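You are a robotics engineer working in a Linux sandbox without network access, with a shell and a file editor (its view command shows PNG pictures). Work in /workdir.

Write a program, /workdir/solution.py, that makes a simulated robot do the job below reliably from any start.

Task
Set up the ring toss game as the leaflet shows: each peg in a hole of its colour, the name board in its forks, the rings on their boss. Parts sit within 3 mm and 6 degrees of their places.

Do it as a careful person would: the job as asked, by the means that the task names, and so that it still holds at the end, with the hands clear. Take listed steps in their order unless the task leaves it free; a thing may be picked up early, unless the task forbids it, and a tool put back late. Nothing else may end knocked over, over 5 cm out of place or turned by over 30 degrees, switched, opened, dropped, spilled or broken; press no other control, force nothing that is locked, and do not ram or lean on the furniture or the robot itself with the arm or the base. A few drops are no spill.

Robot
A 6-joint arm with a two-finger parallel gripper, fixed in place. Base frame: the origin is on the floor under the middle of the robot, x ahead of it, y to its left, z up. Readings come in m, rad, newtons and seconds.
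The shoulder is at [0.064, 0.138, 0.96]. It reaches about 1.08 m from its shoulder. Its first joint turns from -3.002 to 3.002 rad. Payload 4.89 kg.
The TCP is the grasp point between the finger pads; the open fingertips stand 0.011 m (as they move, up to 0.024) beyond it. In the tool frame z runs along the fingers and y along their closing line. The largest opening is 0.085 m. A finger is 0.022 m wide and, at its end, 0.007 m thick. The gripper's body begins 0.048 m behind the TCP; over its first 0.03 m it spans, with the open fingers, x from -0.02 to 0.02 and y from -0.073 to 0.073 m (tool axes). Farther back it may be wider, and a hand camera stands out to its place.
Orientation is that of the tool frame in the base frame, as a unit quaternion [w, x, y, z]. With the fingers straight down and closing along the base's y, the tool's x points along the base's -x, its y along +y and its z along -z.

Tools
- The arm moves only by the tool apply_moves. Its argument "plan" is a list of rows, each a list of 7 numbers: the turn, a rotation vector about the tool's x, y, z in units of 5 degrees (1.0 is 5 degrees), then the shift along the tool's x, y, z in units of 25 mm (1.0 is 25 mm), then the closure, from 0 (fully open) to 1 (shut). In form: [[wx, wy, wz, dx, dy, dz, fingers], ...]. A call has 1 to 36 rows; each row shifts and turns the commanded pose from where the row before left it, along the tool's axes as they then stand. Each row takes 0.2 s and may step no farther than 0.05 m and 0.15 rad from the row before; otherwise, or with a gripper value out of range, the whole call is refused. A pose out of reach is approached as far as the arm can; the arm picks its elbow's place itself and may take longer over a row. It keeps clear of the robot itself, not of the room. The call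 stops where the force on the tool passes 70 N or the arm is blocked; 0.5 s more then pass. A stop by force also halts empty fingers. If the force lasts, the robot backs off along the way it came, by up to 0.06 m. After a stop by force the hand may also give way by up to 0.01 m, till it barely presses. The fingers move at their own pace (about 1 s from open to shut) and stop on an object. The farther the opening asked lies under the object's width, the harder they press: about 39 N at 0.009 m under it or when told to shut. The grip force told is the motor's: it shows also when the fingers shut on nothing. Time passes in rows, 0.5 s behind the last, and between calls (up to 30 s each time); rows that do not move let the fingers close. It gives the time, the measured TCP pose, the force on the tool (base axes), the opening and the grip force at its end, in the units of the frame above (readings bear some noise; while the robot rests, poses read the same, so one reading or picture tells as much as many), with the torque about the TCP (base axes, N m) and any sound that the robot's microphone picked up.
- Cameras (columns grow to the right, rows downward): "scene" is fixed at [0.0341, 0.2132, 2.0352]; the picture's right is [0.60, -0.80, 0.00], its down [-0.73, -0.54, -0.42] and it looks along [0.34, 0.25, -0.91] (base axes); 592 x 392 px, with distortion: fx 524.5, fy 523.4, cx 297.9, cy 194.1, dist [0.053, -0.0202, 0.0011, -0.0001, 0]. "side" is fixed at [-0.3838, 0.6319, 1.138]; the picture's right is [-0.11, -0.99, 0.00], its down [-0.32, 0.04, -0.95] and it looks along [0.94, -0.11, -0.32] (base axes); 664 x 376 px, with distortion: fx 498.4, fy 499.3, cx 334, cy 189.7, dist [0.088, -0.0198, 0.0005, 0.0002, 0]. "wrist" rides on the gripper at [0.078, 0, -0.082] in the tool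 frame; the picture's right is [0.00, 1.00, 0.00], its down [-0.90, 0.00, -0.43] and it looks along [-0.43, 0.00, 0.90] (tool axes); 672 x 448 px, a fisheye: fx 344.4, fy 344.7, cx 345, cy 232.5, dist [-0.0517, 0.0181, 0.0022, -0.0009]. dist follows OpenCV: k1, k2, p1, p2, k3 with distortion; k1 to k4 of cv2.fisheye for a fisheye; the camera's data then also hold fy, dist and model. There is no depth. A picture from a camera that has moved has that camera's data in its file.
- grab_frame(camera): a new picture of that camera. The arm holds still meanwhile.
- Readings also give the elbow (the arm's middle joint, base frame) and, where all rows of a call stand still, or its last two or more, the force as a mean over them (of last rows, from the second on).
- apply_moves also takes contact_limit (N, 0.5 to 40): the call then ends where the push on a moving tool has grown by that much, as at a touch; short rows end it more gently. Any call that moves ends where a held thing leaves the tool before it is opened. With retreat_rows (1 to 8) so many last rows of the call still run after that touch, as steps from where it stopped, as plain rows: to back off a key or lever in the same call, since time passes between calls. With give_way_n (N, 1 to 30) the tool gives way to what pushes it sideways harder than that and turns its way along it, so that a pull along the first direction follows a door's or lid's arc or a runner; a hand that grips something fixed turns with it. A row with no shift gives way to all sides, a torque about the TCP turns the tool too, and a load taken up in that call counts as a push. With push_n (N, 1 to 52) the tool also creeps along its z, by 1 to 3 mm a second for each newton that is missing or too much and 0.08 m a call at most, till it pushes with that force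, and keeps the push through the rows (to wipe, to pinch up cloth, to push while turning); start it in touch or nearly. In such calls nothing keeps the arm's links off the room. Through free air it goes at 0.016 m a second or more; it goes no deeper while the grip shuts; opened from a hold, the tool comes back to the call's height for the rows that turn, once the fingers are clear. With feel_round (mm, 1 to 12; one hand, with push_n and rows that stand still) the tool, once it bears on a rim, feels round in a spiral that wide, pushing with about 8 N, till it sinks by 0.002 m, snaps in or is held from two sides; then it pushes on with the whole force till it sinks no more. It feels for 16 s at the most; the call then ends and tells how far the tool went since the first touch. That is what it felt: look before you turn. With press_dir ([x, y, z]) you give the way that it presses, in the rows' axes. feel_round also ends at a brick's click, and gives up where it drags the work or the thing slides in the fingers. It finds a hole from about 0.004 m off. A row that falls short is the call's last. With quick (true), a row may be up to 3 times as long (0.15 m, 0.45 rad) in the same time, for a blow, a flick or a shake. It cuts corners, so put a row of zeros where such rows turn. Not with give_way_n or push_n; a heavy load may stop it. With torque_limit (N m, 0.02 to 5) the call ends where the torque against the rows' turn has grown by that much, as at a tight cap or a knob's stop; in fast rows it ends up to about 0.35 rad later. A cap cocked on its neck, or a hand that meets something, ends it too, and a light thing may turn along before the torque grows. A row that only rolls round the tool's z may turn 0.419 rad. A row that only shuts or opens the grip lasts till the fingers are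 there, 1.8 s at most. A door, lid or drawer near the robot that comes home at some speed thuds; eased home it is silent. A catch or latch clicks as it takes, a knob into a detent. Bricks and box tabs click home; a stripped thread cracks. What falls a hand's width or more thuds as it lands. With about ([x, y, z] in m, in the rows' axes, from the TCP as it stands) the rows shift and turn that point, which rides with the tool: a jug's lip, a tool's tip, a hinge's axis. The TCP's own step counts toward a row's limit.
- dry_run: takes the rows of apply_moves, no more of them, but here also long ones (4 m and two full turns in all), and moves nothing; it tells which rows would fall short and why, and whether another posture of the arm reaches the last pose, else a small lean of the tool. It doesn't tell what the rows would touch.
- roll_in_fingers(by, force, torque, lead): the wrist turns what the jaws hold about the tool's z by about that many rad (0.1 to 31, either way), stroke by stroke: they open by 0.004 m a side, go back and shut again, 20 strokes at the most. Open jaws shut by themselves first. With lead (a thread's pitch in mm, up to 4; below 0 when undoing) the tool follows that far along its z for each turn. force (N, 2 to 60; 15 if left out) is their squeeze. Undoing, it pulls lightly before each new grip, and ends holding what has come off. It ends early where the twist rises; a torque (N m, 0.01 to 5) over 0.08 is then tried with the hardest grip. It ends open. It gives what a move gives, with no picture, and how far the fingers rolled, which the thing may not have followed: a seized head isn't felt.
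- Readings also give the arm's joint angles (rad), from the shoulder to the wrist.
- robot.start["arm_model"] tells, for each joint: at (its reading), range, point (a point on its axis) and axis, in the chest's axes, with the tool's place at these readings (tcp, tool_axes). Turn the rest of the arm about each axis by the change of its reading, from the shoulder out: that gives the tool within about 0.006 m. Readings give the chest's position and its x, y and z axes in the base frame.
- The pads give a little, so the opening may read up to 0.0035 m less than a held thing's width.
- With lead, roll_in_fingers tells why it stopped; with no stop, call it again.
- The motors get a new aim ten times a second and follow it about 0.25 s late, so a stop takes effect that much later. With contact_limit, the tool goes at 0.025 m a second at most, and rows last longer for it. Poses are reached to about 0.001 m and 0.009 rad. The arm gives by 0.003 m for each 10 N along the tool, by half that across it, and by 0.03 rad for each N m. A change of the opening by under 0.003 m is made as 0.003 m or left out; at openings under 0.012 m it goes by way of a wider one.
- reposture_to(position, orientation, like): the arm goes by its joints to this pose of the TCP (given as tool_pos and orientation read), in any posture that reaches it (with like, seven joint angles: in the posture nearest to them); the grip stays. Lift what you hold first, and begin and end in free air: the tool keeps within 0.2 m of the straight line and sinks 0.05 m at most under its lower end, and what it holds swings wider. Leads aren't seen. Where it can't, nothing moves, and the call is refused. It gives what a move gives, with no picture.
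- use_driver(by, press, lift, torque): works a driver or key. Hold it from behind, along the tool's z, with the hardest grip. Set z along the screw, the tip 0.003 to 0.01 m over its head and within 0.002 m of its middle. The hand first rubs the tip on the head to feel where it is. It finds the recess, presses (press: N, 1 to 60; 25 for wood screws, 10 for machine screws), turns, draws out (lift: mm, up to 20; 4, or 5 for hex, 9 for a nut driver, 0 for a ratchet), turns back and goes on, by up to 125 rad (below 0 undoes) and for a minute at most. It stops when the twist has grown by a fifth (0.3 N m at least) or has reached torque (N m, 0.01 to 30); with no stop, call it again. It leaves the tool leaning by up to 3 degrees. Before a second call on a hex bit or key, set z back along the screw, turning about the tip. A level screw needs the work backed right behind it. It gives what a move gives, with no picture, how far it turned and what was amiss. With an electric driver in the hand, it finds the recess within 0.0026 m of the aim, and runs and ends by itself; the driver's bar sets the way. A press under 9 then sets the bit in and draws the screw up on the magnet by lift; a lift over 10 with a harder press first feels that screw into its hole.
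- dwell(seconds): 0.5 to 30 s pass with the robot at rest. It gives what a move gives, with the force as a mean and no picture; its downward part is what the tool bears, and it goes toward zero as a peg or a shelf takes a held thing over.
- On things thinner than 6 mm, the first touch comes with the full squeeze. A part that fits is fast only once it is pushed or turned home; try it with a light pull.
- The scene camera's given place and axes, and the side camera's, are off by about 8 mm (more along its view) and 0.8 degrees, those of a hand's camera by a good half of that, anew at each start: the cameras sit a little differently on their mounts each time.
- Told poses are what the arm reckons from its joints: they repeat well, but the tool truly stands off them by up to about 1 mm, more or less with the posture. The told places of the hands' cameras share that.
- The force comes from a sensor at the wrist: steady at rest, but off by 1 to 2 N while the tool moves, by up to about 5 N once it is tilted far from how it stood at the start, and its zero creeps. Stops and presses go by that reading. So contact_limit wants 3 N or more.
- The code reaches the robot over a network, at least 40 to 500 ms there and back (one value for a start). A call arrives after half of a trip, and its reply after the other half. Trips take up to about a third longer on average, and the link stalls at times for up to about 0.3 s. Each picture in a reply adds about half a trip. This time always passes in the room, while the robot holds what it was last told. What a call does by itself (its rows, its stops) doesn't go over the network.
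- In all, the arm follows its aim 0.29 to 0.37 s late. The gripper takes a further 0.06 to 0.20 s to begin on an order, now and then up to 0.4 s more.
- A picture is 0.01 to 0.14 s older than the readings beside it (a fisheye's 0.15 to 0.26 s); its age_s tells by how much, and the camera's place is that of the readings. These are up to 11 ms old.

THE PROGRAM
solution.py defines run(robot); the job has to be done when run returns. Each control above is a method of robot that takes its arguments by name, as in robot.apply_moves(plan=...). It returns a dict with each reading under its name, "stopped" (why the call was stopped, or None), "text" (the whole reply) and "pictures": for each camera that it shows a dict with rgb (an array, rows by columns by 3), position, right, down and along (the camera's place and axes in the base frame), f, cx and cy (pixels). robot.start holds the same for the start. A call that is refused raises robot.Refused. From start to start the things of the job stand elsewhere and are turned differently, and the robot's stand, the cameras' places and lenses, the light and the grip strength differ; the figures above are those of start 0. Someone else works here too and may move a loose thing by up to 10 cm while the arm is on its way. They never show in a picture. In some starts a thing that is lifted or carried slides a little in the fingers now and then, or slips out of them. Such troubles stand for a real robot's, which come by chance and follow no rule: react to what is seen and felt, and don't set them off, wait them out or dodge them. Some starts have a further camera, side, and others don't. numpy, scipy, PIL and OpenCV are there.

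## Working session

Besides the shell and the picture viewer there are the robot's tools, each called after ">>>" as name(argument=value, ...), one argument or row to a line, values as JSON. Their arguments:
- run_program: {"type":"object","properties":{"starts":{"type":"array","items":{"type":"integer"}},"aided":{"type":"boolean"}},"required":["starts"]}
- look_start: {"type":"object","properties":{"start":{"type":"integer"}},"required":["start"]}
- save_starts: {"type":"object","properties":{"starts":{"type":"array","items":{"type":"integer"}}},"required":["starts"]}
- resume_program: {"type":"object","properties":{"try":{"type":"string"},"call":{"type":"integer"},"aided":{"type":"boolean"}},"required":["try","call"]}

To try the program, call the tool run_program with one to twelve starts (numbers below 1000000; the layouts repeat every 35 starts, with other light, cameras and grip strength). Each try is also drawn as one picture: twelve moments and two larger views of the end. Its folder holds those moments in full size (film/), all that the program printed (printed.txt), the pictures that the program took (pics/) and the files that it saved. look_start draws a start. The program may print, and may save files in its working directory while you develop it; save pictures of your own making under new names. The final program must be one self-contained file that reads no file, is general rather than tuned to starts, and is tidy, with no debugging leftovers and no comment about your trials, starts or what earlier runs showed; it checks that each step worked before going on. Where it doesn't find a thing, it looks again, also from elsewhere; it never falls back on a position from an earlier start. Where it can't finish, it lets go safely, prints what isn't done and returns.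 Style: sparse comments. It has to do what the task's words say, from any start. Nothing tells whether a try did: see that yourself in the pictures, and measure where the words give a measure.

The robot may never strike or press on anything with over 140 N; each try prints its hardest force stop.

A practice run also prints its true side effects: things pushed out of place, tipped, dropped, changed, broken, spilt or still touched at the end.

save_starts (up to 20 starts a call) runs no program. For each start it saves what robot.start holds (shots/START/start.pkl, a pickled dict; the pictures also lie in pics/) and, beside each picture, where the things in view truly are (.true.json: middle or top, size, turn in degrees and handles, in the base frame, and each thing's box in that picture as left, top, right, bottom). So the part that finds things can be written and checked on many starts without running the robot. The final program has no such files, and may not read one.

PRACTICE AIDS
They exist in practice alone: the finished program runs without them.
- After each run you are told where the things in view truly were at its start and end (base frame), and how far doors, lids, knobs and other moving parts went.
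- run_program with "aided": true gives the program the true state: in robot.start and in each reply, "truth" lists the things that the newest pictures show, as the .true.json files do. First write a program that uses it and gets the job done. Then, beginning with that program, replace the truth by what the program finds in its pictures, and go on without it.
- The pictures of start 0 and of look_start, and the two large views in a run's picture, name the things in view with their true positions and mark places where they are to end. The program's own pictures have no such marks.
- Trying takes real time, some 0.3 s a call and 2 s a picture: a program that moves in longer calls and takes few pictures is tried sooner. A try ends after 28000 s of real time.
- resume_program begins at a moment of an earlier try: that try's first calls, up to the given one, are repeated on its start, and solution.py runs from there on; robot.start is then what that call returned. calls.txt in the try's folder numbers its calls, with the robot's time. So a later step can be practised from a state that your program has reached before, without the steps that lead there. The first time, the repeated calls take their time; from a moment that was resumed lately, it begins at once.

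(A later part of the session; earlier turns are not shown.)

>>> run_program(
  starts=[1036,1037,1038,1039,1040,1041,1042,1043,1044,1045,1046,1049],
)

```text
start 1036: the program ran to its end; ended at 975 s after 420 calls; force stops 0; side effects: none; picture: runs/037_start1036/film.png
truly, at the start (base frame, m): ring toss board middle [0.328, 0.62, 0.754], turned -44.0 degrees; yellow peg middle [0.184, 0.785, 0.768], turned -45.0 degrees; blue peg middle [0.219, 0.82, 0.775], turned -45.0 degrees; red peg middle [0.211, 0.73, 0.753], turned 111.0 degrees; red peg middle [0.269, 0.865, 0.728], turned -43.0 degrees; yellow peg middle [0.148, 0.82, 0.768], turned -45.0 degrees; blue peg middle [0.184, 0.856, 0.775], turned -45.0 degrees; blue peg middle [0.148, 0.891, 0.775], turned -45.0 degrees; red peg middle [0.221, 0.883, 0.752], turned -76.0 degrees; yellow peg middle [0.113, 0.856, 0.768], turned -45.0 degrees; green fork post middle [0.515, 0.496, 0.765], turned -99.0 degrees; green fork post middle [0.615, 0.375, 0.766], turned -45.0 degrees; name board middle [0.633, 0.463, 0.758], turned -45.0 degrees; orange ring middle [0.469, 0.417, 0.734], turned -45.0 degrees; orange ring middle [0.528, 0.359, 0.734], turned -45.0 degrees; orange ring middle [0.587, 0.3, 0.734], turned -45.0 degrees
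truly, at the end (base frame, m): ring toss board middle [0.329, 0.62, 0.754], turned -44.0 degrees; yellow peg middle [0.301, 0.534, 0.77], turned -82.0 degrees; blue peg middle [0.192, 0.637, 0.777], turned -64.0 degrees; red peg middle [0.243, 0.689, 0.762], turned 105.0 degrees; red peg middle [0.246, 0.585, 0.762], turned -13.0 degrees; yellow peg middle [0.297, 0.637, 0.77], turned -64.0 degrees; blue peg middle [0.35, 0.585, 0.777], turned -79.0 degrees; blue peg middle [0.347, 0.689, 0.777], turned -65.0 degrees; red peg middle [0.401, 0.636, 0.762], turned -100.0 degrees; yellow peg middle [0.293, 0.741, 0.77], turned -67.0 degrees; green fork post middle [0.438, 0.668, 0.767], turned -44.0 degrees; green fork post middle [0.324, 0.78, 0.767], turned -44.0 degrees; name board middle [0.381, 0.725, 0.798], turned -44.0 degrees; orange ring middle [0.357, 0.48, 0.75], turned 25.0 degrees; orange ring middle [0.358, 0.481, 0.762], turned 29.0 degrees; orange ring middle [0.357, 0.48, 0.774], turned 0.0 degrees
The game is set up.

start 1037: the program ran to its end; ended at 909 s after 400 calls; force stops 0; side effects: none; picture: runs/037_start1037/film.png
truly, at the start (base frame, m): ring toss board middle [0.429, 0.636, 0.754], turned -46.0 degrees; yellow peg middle [0.29, 0.82, 0.768], turned -45.0 degrees; blue peg middle [0.325, 0.856, 0.775], turned -45.0 degrees; red peg middle [0.254, 0.98, 0.752], turned 169.0 degrees; red peg middle [0.348, 0.798, 0.743], turned 69.0 degrees; yellow peg middle [0.254, 0.856, 0.768], turned -45.0 degrees; blue peg middle [0.29, 0.891, 0.775], turned -45.0 degrees; blue peg middle [0.254, 0.926, 0.775], turned -45.0 degrees; red peg middle [0.388, 0.849, 0.74], turned 163.0 degrees; yellow peg middle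 [0.219, 0.891, 0.768], turned -45.0 degrees; green fork post middle [0.598, 0.522, 0.765], turned 34.0 degrees; green fork post middle [0.723, 0.409, 0.766], turned -45.0 degrees; name board middle [0.741, 0.498, 0.758], turned -45.0 degrees; orange ring middle [0.577, 0.452, 0.734], turned -45.0 degrees; orange ring middle [0.636, 0.394, 0.734], turned -45.0 degrees; orange ring middle [0.694, 0.335, 0.734], turned -45.0 degrees
truly, at the end (base frame, m): ring toss board middle [0.429, 0.636, 0.754], turned -46.0 degrees; yellow peg middle [0.398, 0.55, 0.77], turned -75.0 degrees; blue peg middle [0.45, 0.6, 0.777], turned -74.0 degrees; red peg middle [0.346, 0.604, 0.762], turned 142.0 degrees; red peg middle [0.346, 0.708, 0.762], turned 76.0 degrees; yellow peg middle [0.398, 0.655, 0.77], turned -78.0 degrees; blue peg middle [0.449, 0.704, 0.777], turned -75.0 degrees; blue peg middle [0.294, 0.659, 0.777], turned -48.0 degrees; red peg middle [0.501, 0.649, 0.762], turned -56.0 degrees; yellow peg middle [0.398, 0.758, 0.77], turned -48.0 degrees; green fork post middle [0.431, 0.796, 0.767], turned 133.0 degrees; green fork post middle [0.541, 0.681, 0.767], turned -47.0 degrees; name board middle [0.487, 0.738, 0.798], turned -47.0 degrees; orange ring middle [0.454, 0.496, 0.75], turned 30.0 degrees; orange ring middle [0.453, 0.495, 0.762], turned 28.0 degrees; orange ring middle [0.453, 0.496, 0.774], turned 5.0 degrees
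The game is set up.

start 1038: the program ran to its end; ended at 902 s after 389 calls; force stops 0; side effects: none; picture: runs/037_start1038/film.png
truly, at the start (base frame, m): ring toss board middle [0.31, 0.59, 0.754], turned -48.0 degrees; yellow peg middle [0.184, 0.785, 0.768], turned -45.0 degrees; blue peg middle [0.219, 0.82, 0.775], turned -45.0 degrees; red peg middle [0.179, 0.702, 0.745], turned 160.0 degrees; red peg middle [0.113, 0.785, 0.76], turned -45.0 degrees; yellow peg middle [0.148, 0.82, 0.768], turned -45.0 degrees; blue peg middle [0.184, 0.856, 0.775], turned -45.0 degrees; blue peg middle [0.148, 0.891, 0.775], turned -45.0 degrees; red peg middle [0.053, 0.851, 0.752], turned -89.0 degrees; yellow peg middle [0.113, 0.856, 0.768], turned -45.0 degrees; green fork post middle [0.513, 0.467, 0.765], turned -113.0 degrees; green fork post middle [0.615, 0.375, 0.766], turned -45.0 degrees; name board middle [0.633, 0.463, 0.758], turned -45.0 degrees; orange ring middle [0.469, 0.417, 0.734], turned -45.0 degrees; orange ring middle [0.528, 0.359, 0.734], turned -45.0 degrees; orange ring middle [0.587, 0.3, 0.734], turned -45.0 degrees
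truly, at the end (base frame, m): ring toss board middle [0.31, 0.59, 0.754], turned -48.0 degrees; yellow peg middle [0.279, 0.61, 0.77], turned -60.0 degrees; blue peg middle [0.33, 0.554, 0.777], turned -76.0 degrees; red peg middle [0.383, 0.602, 0.762], turned -37.0 degrees; red peg middle [0.226, 0.561, 0.762], turned -61.0 degrees; yellow peg middle [0.276, 0.505, 0.77], turned -72.0 degrees; blue peg middle [0.176, 0.617, 0.777], turned -63.0 degrees; blue peg middle [0.332, 0.657, 0.777], turned -75.0 degrees; red peg middle [0.229, 0.665, 0.762], turned -107.0 degrees; yellow peg middle [0.282, 0.713, 0.77], turned -72.0 degrees; green fork post middle [0.316, 0.75, 0.767], turned -48.0 degrees; green fork post middle [0.423, 0.631, 0.767], turned -48.0 degrees; name board middle [0.37, 0.691, 0.798], turned -48.0 degrees; orange ring middle [0.33, 0.45, 0.75], turned -59.0 degrees; orange ring middle [0.329, 0.449, 0.762], turned 26.0 degrees; orange ring middle [0.329, 0.449, 0.774], turned -4.0 degrees
The game is set up.

start 1039: the program ran to its end; ended at 960 s after 389 calls; force stops 0; side effects: none; picture: runs/037_start1039/film.png
truly, at the start (base frame, m): ring toss board middle [0.362, 0.567, 0.754], turned -47.0 degrees; yellow peg middle [0.255, 0.785, 0.768], turned -45.0 degrees; blue peg middle [0.29, 0.82, 0.775], turned -45.0 degrees; red peg middle [0.191, 0.723, 0.752], turned 101.0 degrees; red peg middle [0.184, 0.785, 0.76], turned -45.0 degrees; yellow peg middle [0.219, 0.82, 0.768], turned -45.0 degrees; blue peg middle [0.255, 0.856, 0.775], turned -45.0 degrees; blue peg middle [0.219, 0.891, 0.775], turned -45.0 degrees; red peg middle [0.333, 0.781, 0.741], turned 159.0 degrees; yellow peg middle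 [0.184, 0.856, 0.768], turned -45.0 degrees; green fork post middle [0.615, 0.445, 0.766], turned -45.0 degrees; green fork post middle [0.686, 0.375, 0.766], turned -45.0 degrees; name board middle [0.704, 0.463, 0.758], turned -45.0 degrees; orange ring middle [0.54, 0.417, 0.734], turned -45.0 degrees; orange ring middle [0.599, 0.359, 0.734], turned -45.0 degrees; orange ring middle [0.658, 0.3, 0.734], turned -45.0 degrees
truly, at the end (base frame, m): ring toss board middle [0.362, 0.567, 0.754], turned -47.0 degrees; yellow peg middle [0.329, 0.482, 0.77], turned -78.0 degrees; blue peg middle [0.382, 0.531, 0.777], turned -86.0 degrees; red peg middle [0.435, 0.58, 0.762], turned 77.0 degrees; red peg middle [0.281, 0.642, 0.762], turned -58.0 degrees; yellow peg middle [0.33, 0.586, 0.77], turned -67.0 degrees; blue peg middle [0.227, 0.592, 0.777], turned -71.0 degrees; blue peg middle [0.384, 0.635, 0.777], turned -63.0 degrees; red peg middle [0.278, 0.538, 0.762], turned -129.0 degrees; yellow peg middle [0.333, 0.69, 0.77], turned -68.0 degrees; green fork post middle [0.475, 0.61, 0.767], turned -47.0 degrees; green fork post middle [0.366, 0.727, 0.767], turned -47.0 degrees; name board middle [0.421, 0.668, 0.798], turned -47.0 degrees; orange ring middle [0.382, 0.427, 0.75], turned 26.0 degrees; orange ring middle [0.382, 0.426, 0.762], turned 28.0 degrees; orange ring middle [0.383, 0.427, 0.774], turned -6.0 degrees
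The game is set up.

start 1040: the program ran to its end; ended at 1150 s after 488 calls; force stops 0; side effects: none; picture: runs/037_start1040/film.png
truly, at the start (base frame, m): ring toss board middle [0.319, 0.592, 0.754], turned -40.0 degrees; yellow peg middle [0.184, 0.785, 0.768], turned -45.0 degrees; blue peg middle [0.219, 0.82, 0.775], turned -45.0 degrees; red peg middle [0.05, 0.891, 0.728], turned -128.0 degrees; red peg middle [0.113, 0.785, 0.76], turned -45.0 degrees; yellow peg middle [0.148, 0.82, 0.768], turned -45.0 degrees; blue peg middle [0.184, 0.856, 0.775], turned -45.0 degrees; blue peg middle [0.148, 0.891, 0.775], turned -45.0 degrees; red peg middle [0.022, 0.787, 0.728], turned -55.0 degrees; yellow peg middle [0.113, 0.856, 0.768], turned -45.0 degrees; green fork post middle [0.454, 0.343, 0.757], turned 137.0 degrees; green fork post middle [0.615, 0.375, 0.766], turned -45.0 degrees; name board middle [0.633, 0.463, 0.758], turned -45.0 degrees; orange ring middle [0.47, 0.417, 0.734], turned -45.0 degrees; orange ring middle [0.528, 0.359, 0.734], turned -45.0 degrees; orange ring middle [0.587, 0.3, 0.734], turned -45.0 degrees
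truly, at the end (base frame, m): ring toss board middle [0.319, 0.592, 0.754], turned -40.0 degrees; yellow peg middle [0.296, 0.504, 0.77], turned -68.0 degrees; blue peg middle [0.182, 0.6, 0.777], turned -61.0 degrees; red peg middle [0.228, 0.656, 0.762], turned 140.0 degrees; red peg middle [0.389, 0.614, 0.762], turned -67.0 degrees; yellow peg middle [0.285, 0.607, 0.77], turned -40.0 degrees; blue peg middle [0.343, 0.559, 0.777], turned -73.0 degrees; blue peg middle [0.332, 0.662, 0.777], turned -62.0 degrees; red peg middle [0.239, 0.552, 0.762], turned 66.0 degrees; yellow peg middle [0.275, 0.71, 0.77], turned -70.0 degrees; green fork post middle [0.425, 0.648, 0.767], turned 140.0 degrees; green fork post middle [0.303, 0.751, 0.767], turned -40.0 degrees; name board middle [0.364, 0.699, 0.798], turned -40.0 degrees; orange ring middle [0.357, 0.455, 0.75], turned 32.0 degrees; orange ring middle [0.357, 0.456, 0.762], turned 30.0 degrees; orange ring middle [0.357, 0.455, 0.774], turned 10.0 degrees
The game is set up.

start 1041: the program ran to its end; ended at 1106 s after 424 calls; force stops 0; side effects: none; picture: runs/037_start1041/film.png
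truly, at the start (base frame, m): ring toss board middle [0.327, 0.536, 0.754], turned -42.0 degrees; yellow peg middle [0.219, 0.75, 0.768], turned -45.0 degrees; blue peg middle [0.255, 0.785, 0.775], turned -45.0 degrees; red peg middle [0.259, 0.878, 0.728], turned -35.0 degrees; red peg middle [0.236, 0.688, 0.745], turned 158.0 degrees; yellow peg middle [0.184, 0.785, 0.768], turned -45.0 degrees; blue peg middle [0.219, 0.82, 0.775], turned -45.0 degrees; blue peg middle [0.184, 0.856, 0.775], turned -45.0 degrees; red peg middle [0.129, 0.715, 0.752], turned 3.0 degrees; yellow peg middle [0.148, 0.82, 0.768], turned -45.0 degrees; green fork post middle [0.58, 0.41, 0.766], turned -45.0 degrees; green fork post middle [0.651, 0.339, 0.766], turned -45.0 degrees; name board middle [0.668, 0.428, 0.758], turned -45.0 degrees; orange ring middle [0.505, 0.382, 0.734], turned -45.0 degrees; orange ring middle [0.564, 0.323, 0.734], turned -45.0 degrees; orange ring middle [0.622, 0.264, 0.734], turned -45.0 degrees
truly, at the end (base frame, m): ring toss board middle [0.327, 0.536, 0.754], turned -42.0 degrees; yellow peg middle [0.302, 0.448, 0.77], turned -70.0 degrees; blue peg middle [0.191, 0.548, 0.777], turned -65.0 degrees; red peg middle [0.246, 0.498, 0.762], turned 70.0 degrees; red peg middle [0.238, 0.601, 0.762], turned 139.0 degrees; yellow peg middle [0.294, 0.552, 0.77], turned -77.0 degrees; blue peg middle [0.342, 0.605, 0.777], turned -77.0 degrees; blue peg middle [0.35, 0.502, 0.777], turned -61.0 degrees; red peg middle [0.398, 0.555, 0.762], turned -18.0 degrees; yellow peg middle [0.286, 0.656, 0.77], turned -65.0 degrees; green fork post middle [0.435, 0.588, 0.767], turned -42.0 degrees; green fork post middle [0.316, 0.696, 0.767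], turned -42.0 degrees; name board middle [0.376, 0.642, 0.798], turned -42.0 degrees; orange ring middle [0.361, 0.397, 0.75], turned 28.0 degrees; orange ring middle [0.362, 0.398, 0.762], turned 27.0 degrees; orange ring middle [0.362, 0.398, 0.774], turned 9.0 degrees
The game is set up.

start 1042: the program ran to its end; ended at 1018 s after 438 calls; force stops 0; side effects: none; picture: runs/037_start1042/film.png
truly, at the start (base frame, m): ring toss board middle [0.431, 0.565, 0.754], turned -44.0 degrees; yellow peg middle [0.29, 0.754, 0.768], turned -46.0 degrees; blue peg middle [0.326, 0.789, 0.775], turned -46.0 degrees; red peg middle [0.309, 0.691, 0.742], turned 36.0 degrees; red peg middle [0.251, 0.661, 0.752], turned 120.0 degrees; yellow peg middle [0.256, 0.789, 0.768], turned -46.0 degrees; blue peg middle [0.291, 0.824, 0.775], turned -46.0 degrees; blue peg middle [0.256, 0.86, 0.775], turned -46.0 degrees; red peg middle [0.129, 0.75, 0.728], turned -50.0 degrees; yellow peg middle [0.221, 0.825, 0.768], turned -46.0 degrees; green fork post middle [0.566, 0.455, 0.73], turned 13.0 degrees; green fork post middle [0.721, 0.34, 0.766], turned -45.0 degrees; name board middle [0.739, 0.428, 0.758], turned -45.0 degrees; orange ring middle [0.575, 0.381, 0.734], turned -45.0 degrees; orange ring middle [0.634, 0.323, 0.734], turned -45.0 degrees; orange ring middle [0.693, 0.265, 0.734], turned -45.0 degrees
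truly, at the end (base frame, m): ring toss board middle [0.431, 0.565, 0.754], turned -44.0 degrees; yellow peg middle [0.399, 0.582, 0.77], turned -78.0 degrees; blue peg middle [0.449, 0.633, 0.777], turned -71.0 degrees; red peg middle [0.349, 0.531, 0.762], turned 135.0 degrees; red peg middle [0.345, 0.634, 0.762], turned 107.0 degrees; yellow peg middle [0.395, 0.686, 0.77], turned -79.0 degrees; blue peg middle [0.295, 0.582, 0.777], turned -80.0 degrees; blue peg middle [0.453, 0.53, 0.777], turned -79.0 degrees; red peg middle [0.502, 0.581, 0.762], turned -74.0 degrees; yellow peg middle [0.403, 0.478, 0.77], turned -69.0 degrees; green fork post middle [0.426, 0.725, 0.767], turned -44.0 degrees; green fork post middle [0.541, 0.614, 0.767], turned -44.0 degrees; name board middle [0.484, 0.669, 0.798], turned -44.0 degrees; orange ring middle [0.462, 0.425, 0.75], turned 35.0 degrees; orange ring middle [0.461, 0.425, 0.762], turned 37.0 degrees; orange ring middle [0.461, 0.425, 0.774], turned 8.0 degrees
The game is set up.

start 1043: the program ran to its end; ended at 1060 s after 447 calls; force stops 0; side effects: none; picture: runs/037_start1043/film.png
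truly, at the start (base frame, m): ring toss board middle [0.328, 0.622, 0.754], turned -41.0 degrees; yellow peg middle [0.206, 0.836, 0.768], turned -50.0 degrees; blue peg middle [0.244, 0.868, 0.775], turned -50.0 degrees; red peg middle [0.167, 0.804, 0.76], turned -50.0 degrees; red peg middle [0.135, 0.842, 0.76], turned -50.0 degrees; yellow peg middle [0.173, 0.874, 0.768], turned -50.0 degrees; blue peg middle [0.211, 0.906, 0.775], turned -50.0 degrees; blue peg middle [0.179, 0.945, 0.775], turned -50.0 degrees; red peg middle [0.103, 0.88, 0.76], turned -50.0 degrees; yellow peg middle [0.141, 0.912, 0.768], turned -50.0 degrees; green fork post middle [0.455, 0.348, 0.757], turned 50.0 degrees; green fork post middle [0.651, 0.41, 0.766], turned -45.0 degrees; name board middle [0.668, 0.499, 0.758], turned -45.0 degrees; orange ring middle [0.505, 0.453, 0.734], turned -45.0 degrees; orange ring middle [0.564, 0.394, 0.734], turned -45.0 degrees; orange ring middle [0.622, 0.335, 0.734], turned -45.0 degrees
truly, at the end (base frame, m): ring toss board middle [0.328, 0.622, 0.754], turned -41.0 degrees; yellow peg middle [0.304, 0.534, 0.77], turned 79.0 degrees; blue peg middle [0.352, 0.588, 0.777], turned -70.0 degrees; red peg middle [0.239, 0.687, 0.762], turned -63.0 degrees; red peg middle [0.248, 0.583, 0.762], turned -61.0 degrees; yellow peg middle [0.295, 0.637, 0.77], turned -68.0 degrees; blue peg middle [0.192, 0.633, 0.777], turned -48.0 degrees; blue peg middle [0.343, 0.692, 0.777], turned -74.0 degrees; red peg middle [0.399, 0.642, 0.762], turned -72.0 degrees; yellow peg middle [0.287, 0.741, 0.77], turned -60.0 degrees; green fork post middle [0.315, 0.781, 0.767], turned 139.0 degrees; green fork post middle [0.435, 0.676, 0.767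], turned -41.0 degrees; name board middle [0.375, 0.729, 0.798], turned -41.0 degrees; orange ring middle [0.365, 0.484, 0.75], turned -54.0 degrees; orange ring middle [0.365, 0.484, 0.762], turned 39.0 degrees; orange ring middle [0.365, 0.484, 0.774], turned 7.0 degrees
Trying again: a yellow peg slipped out of the fingers.
The game is set up.

start 1044: the program ran to its end; ended at 1060 s after 404 calls; force stops 0; side effects: none; picture: runs/037_start1044/film.png
truly, at the start (base frame, m): ring toss board middle [0.502, 0.562, 0.754], turned -43.0 degrees; yellow peg middle [0.36, 0.75, 0.768], turned -45.0 degrees; blue peg middle [0.396, 0.785, 0.775], turned -45.0 degrees; red peg middle [0.247, 0.834, 0.752], turned -118.0 degrees; red peg middle [0.415, 0.723, 0.743], turned 18.0 degrees; yellow peg middle [0.325, 0.785, 0.768], turned -45.0 degrees; blue peg middle [0.36, 0.82, 0.775], turned -45.0 degrees; blue peg middle [0.325, 0.856, 0.775], turned -45.0 degrees; red peg middle [0.331, 0.906, 0.752], turned 106.0 degrees; yellow peg middle [0.29, 0.82, 0.768], turned -45.0 degrees; green fork post middle [0.68, 0.44, 0.739], turned 97.0 degrees; green fork post middle [0.792, 0.34, 0.766], turned -45.0 degrees; name board middle [0.81, 0.428, 0.758], turned -45.0 degrees; orange ring middle [0.644, 0.379, 0.734], turned -44.0 degrees; orange ring middle [0.705, 0.323, 0.734], turned -45.0 degrees; orange ring middle [0.764, 0.265, 0.734], turned -45.0 degrees
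truly, at the end (base frame, m): ring toss board middle [0.502, 0.562, 0.754], turned -43.0 degrees; yellow peg middle [0.464, 0.682, 0.77], turned -79.0 degrees; blue peg middle [0.366, 0.578, 0.777], turned -76.0 degrees; red peg middle [0.415, 0.63, 0.762], turned -137.0 degrees; red peg middle [0.574, 0.58, 0.762], turned 163.0 degrees; yellow peg middle [0.474, 0.475, 0.77], turned -94.0 degrees; blue peg middle [0.525, 0.528, 0.777], turned -90.0 degrees; blue peg middle [0.519, 0.632, 0.777], turned -77.0 degrees; red peg middle [0.42, 0.527, 0.762], turned 95.0 degrees; yellow peg middle [0.47, 0.579, 0.77], turned -65.0 degrees; green fork post middle [0.495, 0.723, 0.767], turned -44.0 degrees; green fork post middle [0.612, 0.613, 0.767], turned -44.0 degrees; name board middle [0.553, 0.668, 0.798], turned -44.0 degrees; orange ring middle [0.532, 0.423, 0.75], turned -35.0 degrees; orange ring middle [0.532, 0.424, 0.762], turned -29.0 degrees; orange ring middle [0.533, 0.424, 0.774], turned -52.0 degrees
The game is set up.

start 1045: the program ran to its end; ended at 1751 s after 717 calls; force stops 0; side effects: none; picture: runs/037_start1045/film.png
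truly, at the start (base frame, m): ring toss board middle [0.355, 0.564, 0.754], turned -46.0 degrees; yellow peg middle [0.219, 0.75, 0.768], turned -45.0 degrees; blue peg middle [0.255, 0.785, 0.775], turned -45.0 degrees; red peg middle [0.065, 0.832, 0.728], turned -132.0 degrees; red peg middle [0.181, 0.662, 0.752], turned -127.0 degrees; yellow peg middle [0.184, 0.785, 0.768], turned -45.0 degrees; blue peg middle [0.219, 0.82, 0.775], turned -45.0 degrees; blue peg middle [0.184, 0.856, 0.775], turned -45.0 degrees; red peg middle [0.113, 0.785, 0.76], turned -45.0 degrees; yellow peg middle [0.148, 0.82, 0.768], turned -45.0 degrees; green fork post middle [0.554, 0.442, 0.765], turned -175.0 degrees; green fork post middle [0.651, 0.339, 0.766], turned -45.0 degrees; name board middle [0.668, 0.428, 0.758], turned -45.0 degrees; orange ring middle [0.505, 0.382, 0.734], turned -45.0 degrees; orange ring middle [0.564, 0.323, 0.734], turned -45.0 degrees; orange ring middle [0.622, 0.264, 0.734], turned -45.0 degrees
truly, at the end (base frame, m): ring toss board middle [0.355, 0.564, 0.754], turned -46.0 degrees; yellow peg middle [0.324, 0.479, 0.77], turned -75.0 degrees; blue peg middle [0.376, 0.528, 0.777], turned 74.0 degrees; red peg middle [0.272, 0.636, 0.762], turned -32.0 degrees; red peg middle [0.272, 0.532, 0.762], turned 123.0 degrees; yellow peg middle [0.324, 0.582, 0.77], turned -75.0 degrees; blue peg middle [0.22, 0.586, 0.777], turned -66.0 degrees; blue peg middle [0.375, 0.632, 0.777], turned -62.0 degrees; red peg middle [0.428, 0.578, 0.762], turned -76.0 degrees; yellow peg middle [0.324, 0.686, 0.77], turned -75.0 degrees; green fork post middle [0.467, 0.609, 0.767], turned 134.0 degrees; green fork post middle [0.356, 0.724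, 0.767], turned -46.0 degrees; name board middle [0.412, 0.666, 0.798], turned -46.0 degrees; orange ring middle [0.38, 0.424, 0.75], turned 22.0 degrees; orange ring middle [0.381, 0.424, 0.762], turned 24.0 degrees; orange ring middle [0.379, 0.423, 0.774], turned 2.0 degrees
Trying again: something is in the way of a blue peg.
Trying again: something is in the way of a blue peg.
Trying again: a blue peg was moved.
Trying again: the fingers missed a blue peg.
Trying again: the fingers missed a blue peg.
Trying again: a blue peg slipped out of the fingers.
The game is set up.

start 1046: the program ran to its end; ended at 2361 s after 915 calls; force stops 0; side effects: none; picture: runs/037_start1046/film.png
truly, at the start (base frame, m): ring toss board middle [0.389, 0.599, 0.754], turned -48.0 degrees; yellow peg middle [0.254, 0.785, 0.768], turned -45.0 degrees; blue peg middle [0.29, 0.82, 0.775], turned -45.0 degrees; red peg middle [0.238, 0.691, 0.746], turned 53.0 degrees; red peg middle [0.282, 0.734, 0.744], turned 112.0 degrees; yellow peg middle [0.219, 0.82, 0.768], turned -45.0 degrees; blue peg middle [0.254, 0.856, 0.775], turned -45.0 degrees; blue peg middle [0.219, 0.891, 0.775], turned -45.0 degrees; red peg middle [0.184, 0.785, 0.76], turned 63.0 degrees; yellow peg middle [0.184, 0.856, 0.768], turned -45.0 degrees; green fork post middle [0.578, 0.487, 0.739], turned -168.0 degrees; green fork post middle [0.686, 0.375, 0.766], turned -45.0 degrees; name board middle [0.703, 0.463, 0.758], turned -45.0 degrees; orange ring middle [0.54, 0.417, 0.734], turned -45.0 degrees; orange ring middle [0.599, 0.359, 0.734], turned -45.0 degrees; orange ring middle [0.658, 0.3, 0.734], turned -45.0 degrees
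truly, at the end (base frame, m): ring toss board middle [0.389, 0.599, 0.754], turned -48.0 degrees; yellow peg middle [0.355, 0.515, 0.77], turned -83.0 degrees; blue peg middle [0.255, 0.627, 0.777], turned -66.0 degrees; red peg middle [0.304, 0.571, 0.762], turned 161.0 degrees; red peg middle [0.314, 0.679, 0.752], turned -124.0 degrees; yellow peg middle [0.358, 0.618, 0.77], turned -68.0 degrees; blue peg middle [0.408, 0.563, 0.777], turned -86.0 degrees; blue peg middle [0.411, 0.667, 0.777], turned -82.0 degrees; red peg middle [0.461, 0.611, 0.762], turned 38.0 degrees; yellow peg middle [0.361, 0.723, 0.77], turned -68.0 degrees; green fork post middle [0.396, 0.76, 0.767], turned 131.0 degrees; green fork post middle [0.502, 0.641, 0.767], turned -48.0 degrees; name board middle [0.449, 0.7, 0.798], turned -48.0 degrees; orange ring middle [0.409, 0.458, 0.75], turned 21.0 degrees; orange ring middle [0.409, 0.458, 0.762], turned 23.0 degrees; orange ring middle [0.409, 0.458, 0.774], turned -2.0 degrees
Trying again: a blue peg was moved.
A red peg is nowhere to be seen.
A red peg is nowhere to be seen.
A red peg is nowhere to be seen.
Not done: red peg.

start 1049: the program ran to its end; ended at 1117 s after 460 calls; force stops 0; side effects: none; picture: runs/037_start1049/film.png
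truly, at the start (base frame, m): ring toss board middle [0.317, 0.539, 0.754], turned -47.0 degrees; yellow peg middle [0.207, 0.769, 0.768], turned -46.0 degrees; blue peg middle [0.242, 0.804, 0.775], turned -46.0 degrees; red peg middle [0.171, 0.734, 0.76], turned -46.0 degrees; red peg middle [0.292, 0.843, 0.728], turned -52.0 degrees; yellow peg middle [0.172, 0.805, 0.768], turned -46.0 degrees; blue peg middle [0.207, 0.84, 0.775], turned -46.0 degrees; blue peg middle [0.172, 0.875, 0.775], turned -46.0 degrees; red peg middle [0.101, 0.805, 0.76], turned -46.0 degrees; yellow peg middle [0.137, 0.84, 0.768], turned -46.0 degrees; green fork post middle [0.588, 0.458, 0.738], turned -79.0 degrees; green fork post middle [0.65, 0.34, 0.766], turned -45.0 degrees; name board middle [0.668, 0.428, 0.758], turned -45.0 degrees; orange ring middle [0.505, 0.382, 0.734], turned -45.0 degrees; orange ring middle [0.564, 0.323, 0.734], turned -45.0 degrees; orange ring middle [0.622, 0.265, 0.734], turned -45.0 degrees
truly, at the end (base frame, m): ring toss board middle [0.317, 0.539, 0.754], turned -47.0 degrees; yellow peg middle [0.286, 0.558, 0.77], turned -63.0 degrees; blue peg middle [0.337, 0.502, 0.777], turned -84.0 degrees; red peg middle [0.233, 0.508, 0.762], turned -59.0 degrees; red peg middle [0.39, 0.551, 0.762], turned 108.0 degrees; yellow peg middle [0.284, 0.454, 0.77], turned -76.0 degrees; blue peg middle [0.182, 0.565, 0.777], turned -65.0 degrees; blue peg middle [0.339, 0.606, 0.777], turned -65.0 degrees; red peg middle [0.236, 0.613, 0.762], turned -54.0 degrees; yellow peg middle [0.288, 0.662, 0.77], turned -73.0 degrees; green fork post middle [0.322, 0.7, 0.767], turned -47.0 degrees; green fork post middle [0.43, 0.581, 0.767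], turned -47.0 degrees; name board middle [0.376, 0.64, 0.798], turned -47.0 degrees; orange ring middle [0.339, 0.397, 0.75], turned 22.0 degrees; orange ring middle [0.339, 0.398, 0.762], turned 32.0 degrees; orange ring middle [0.338, 0.398, 0.774], turned 7.0 degrees
Trying again: a red peg was moved.
The game is set up.
```

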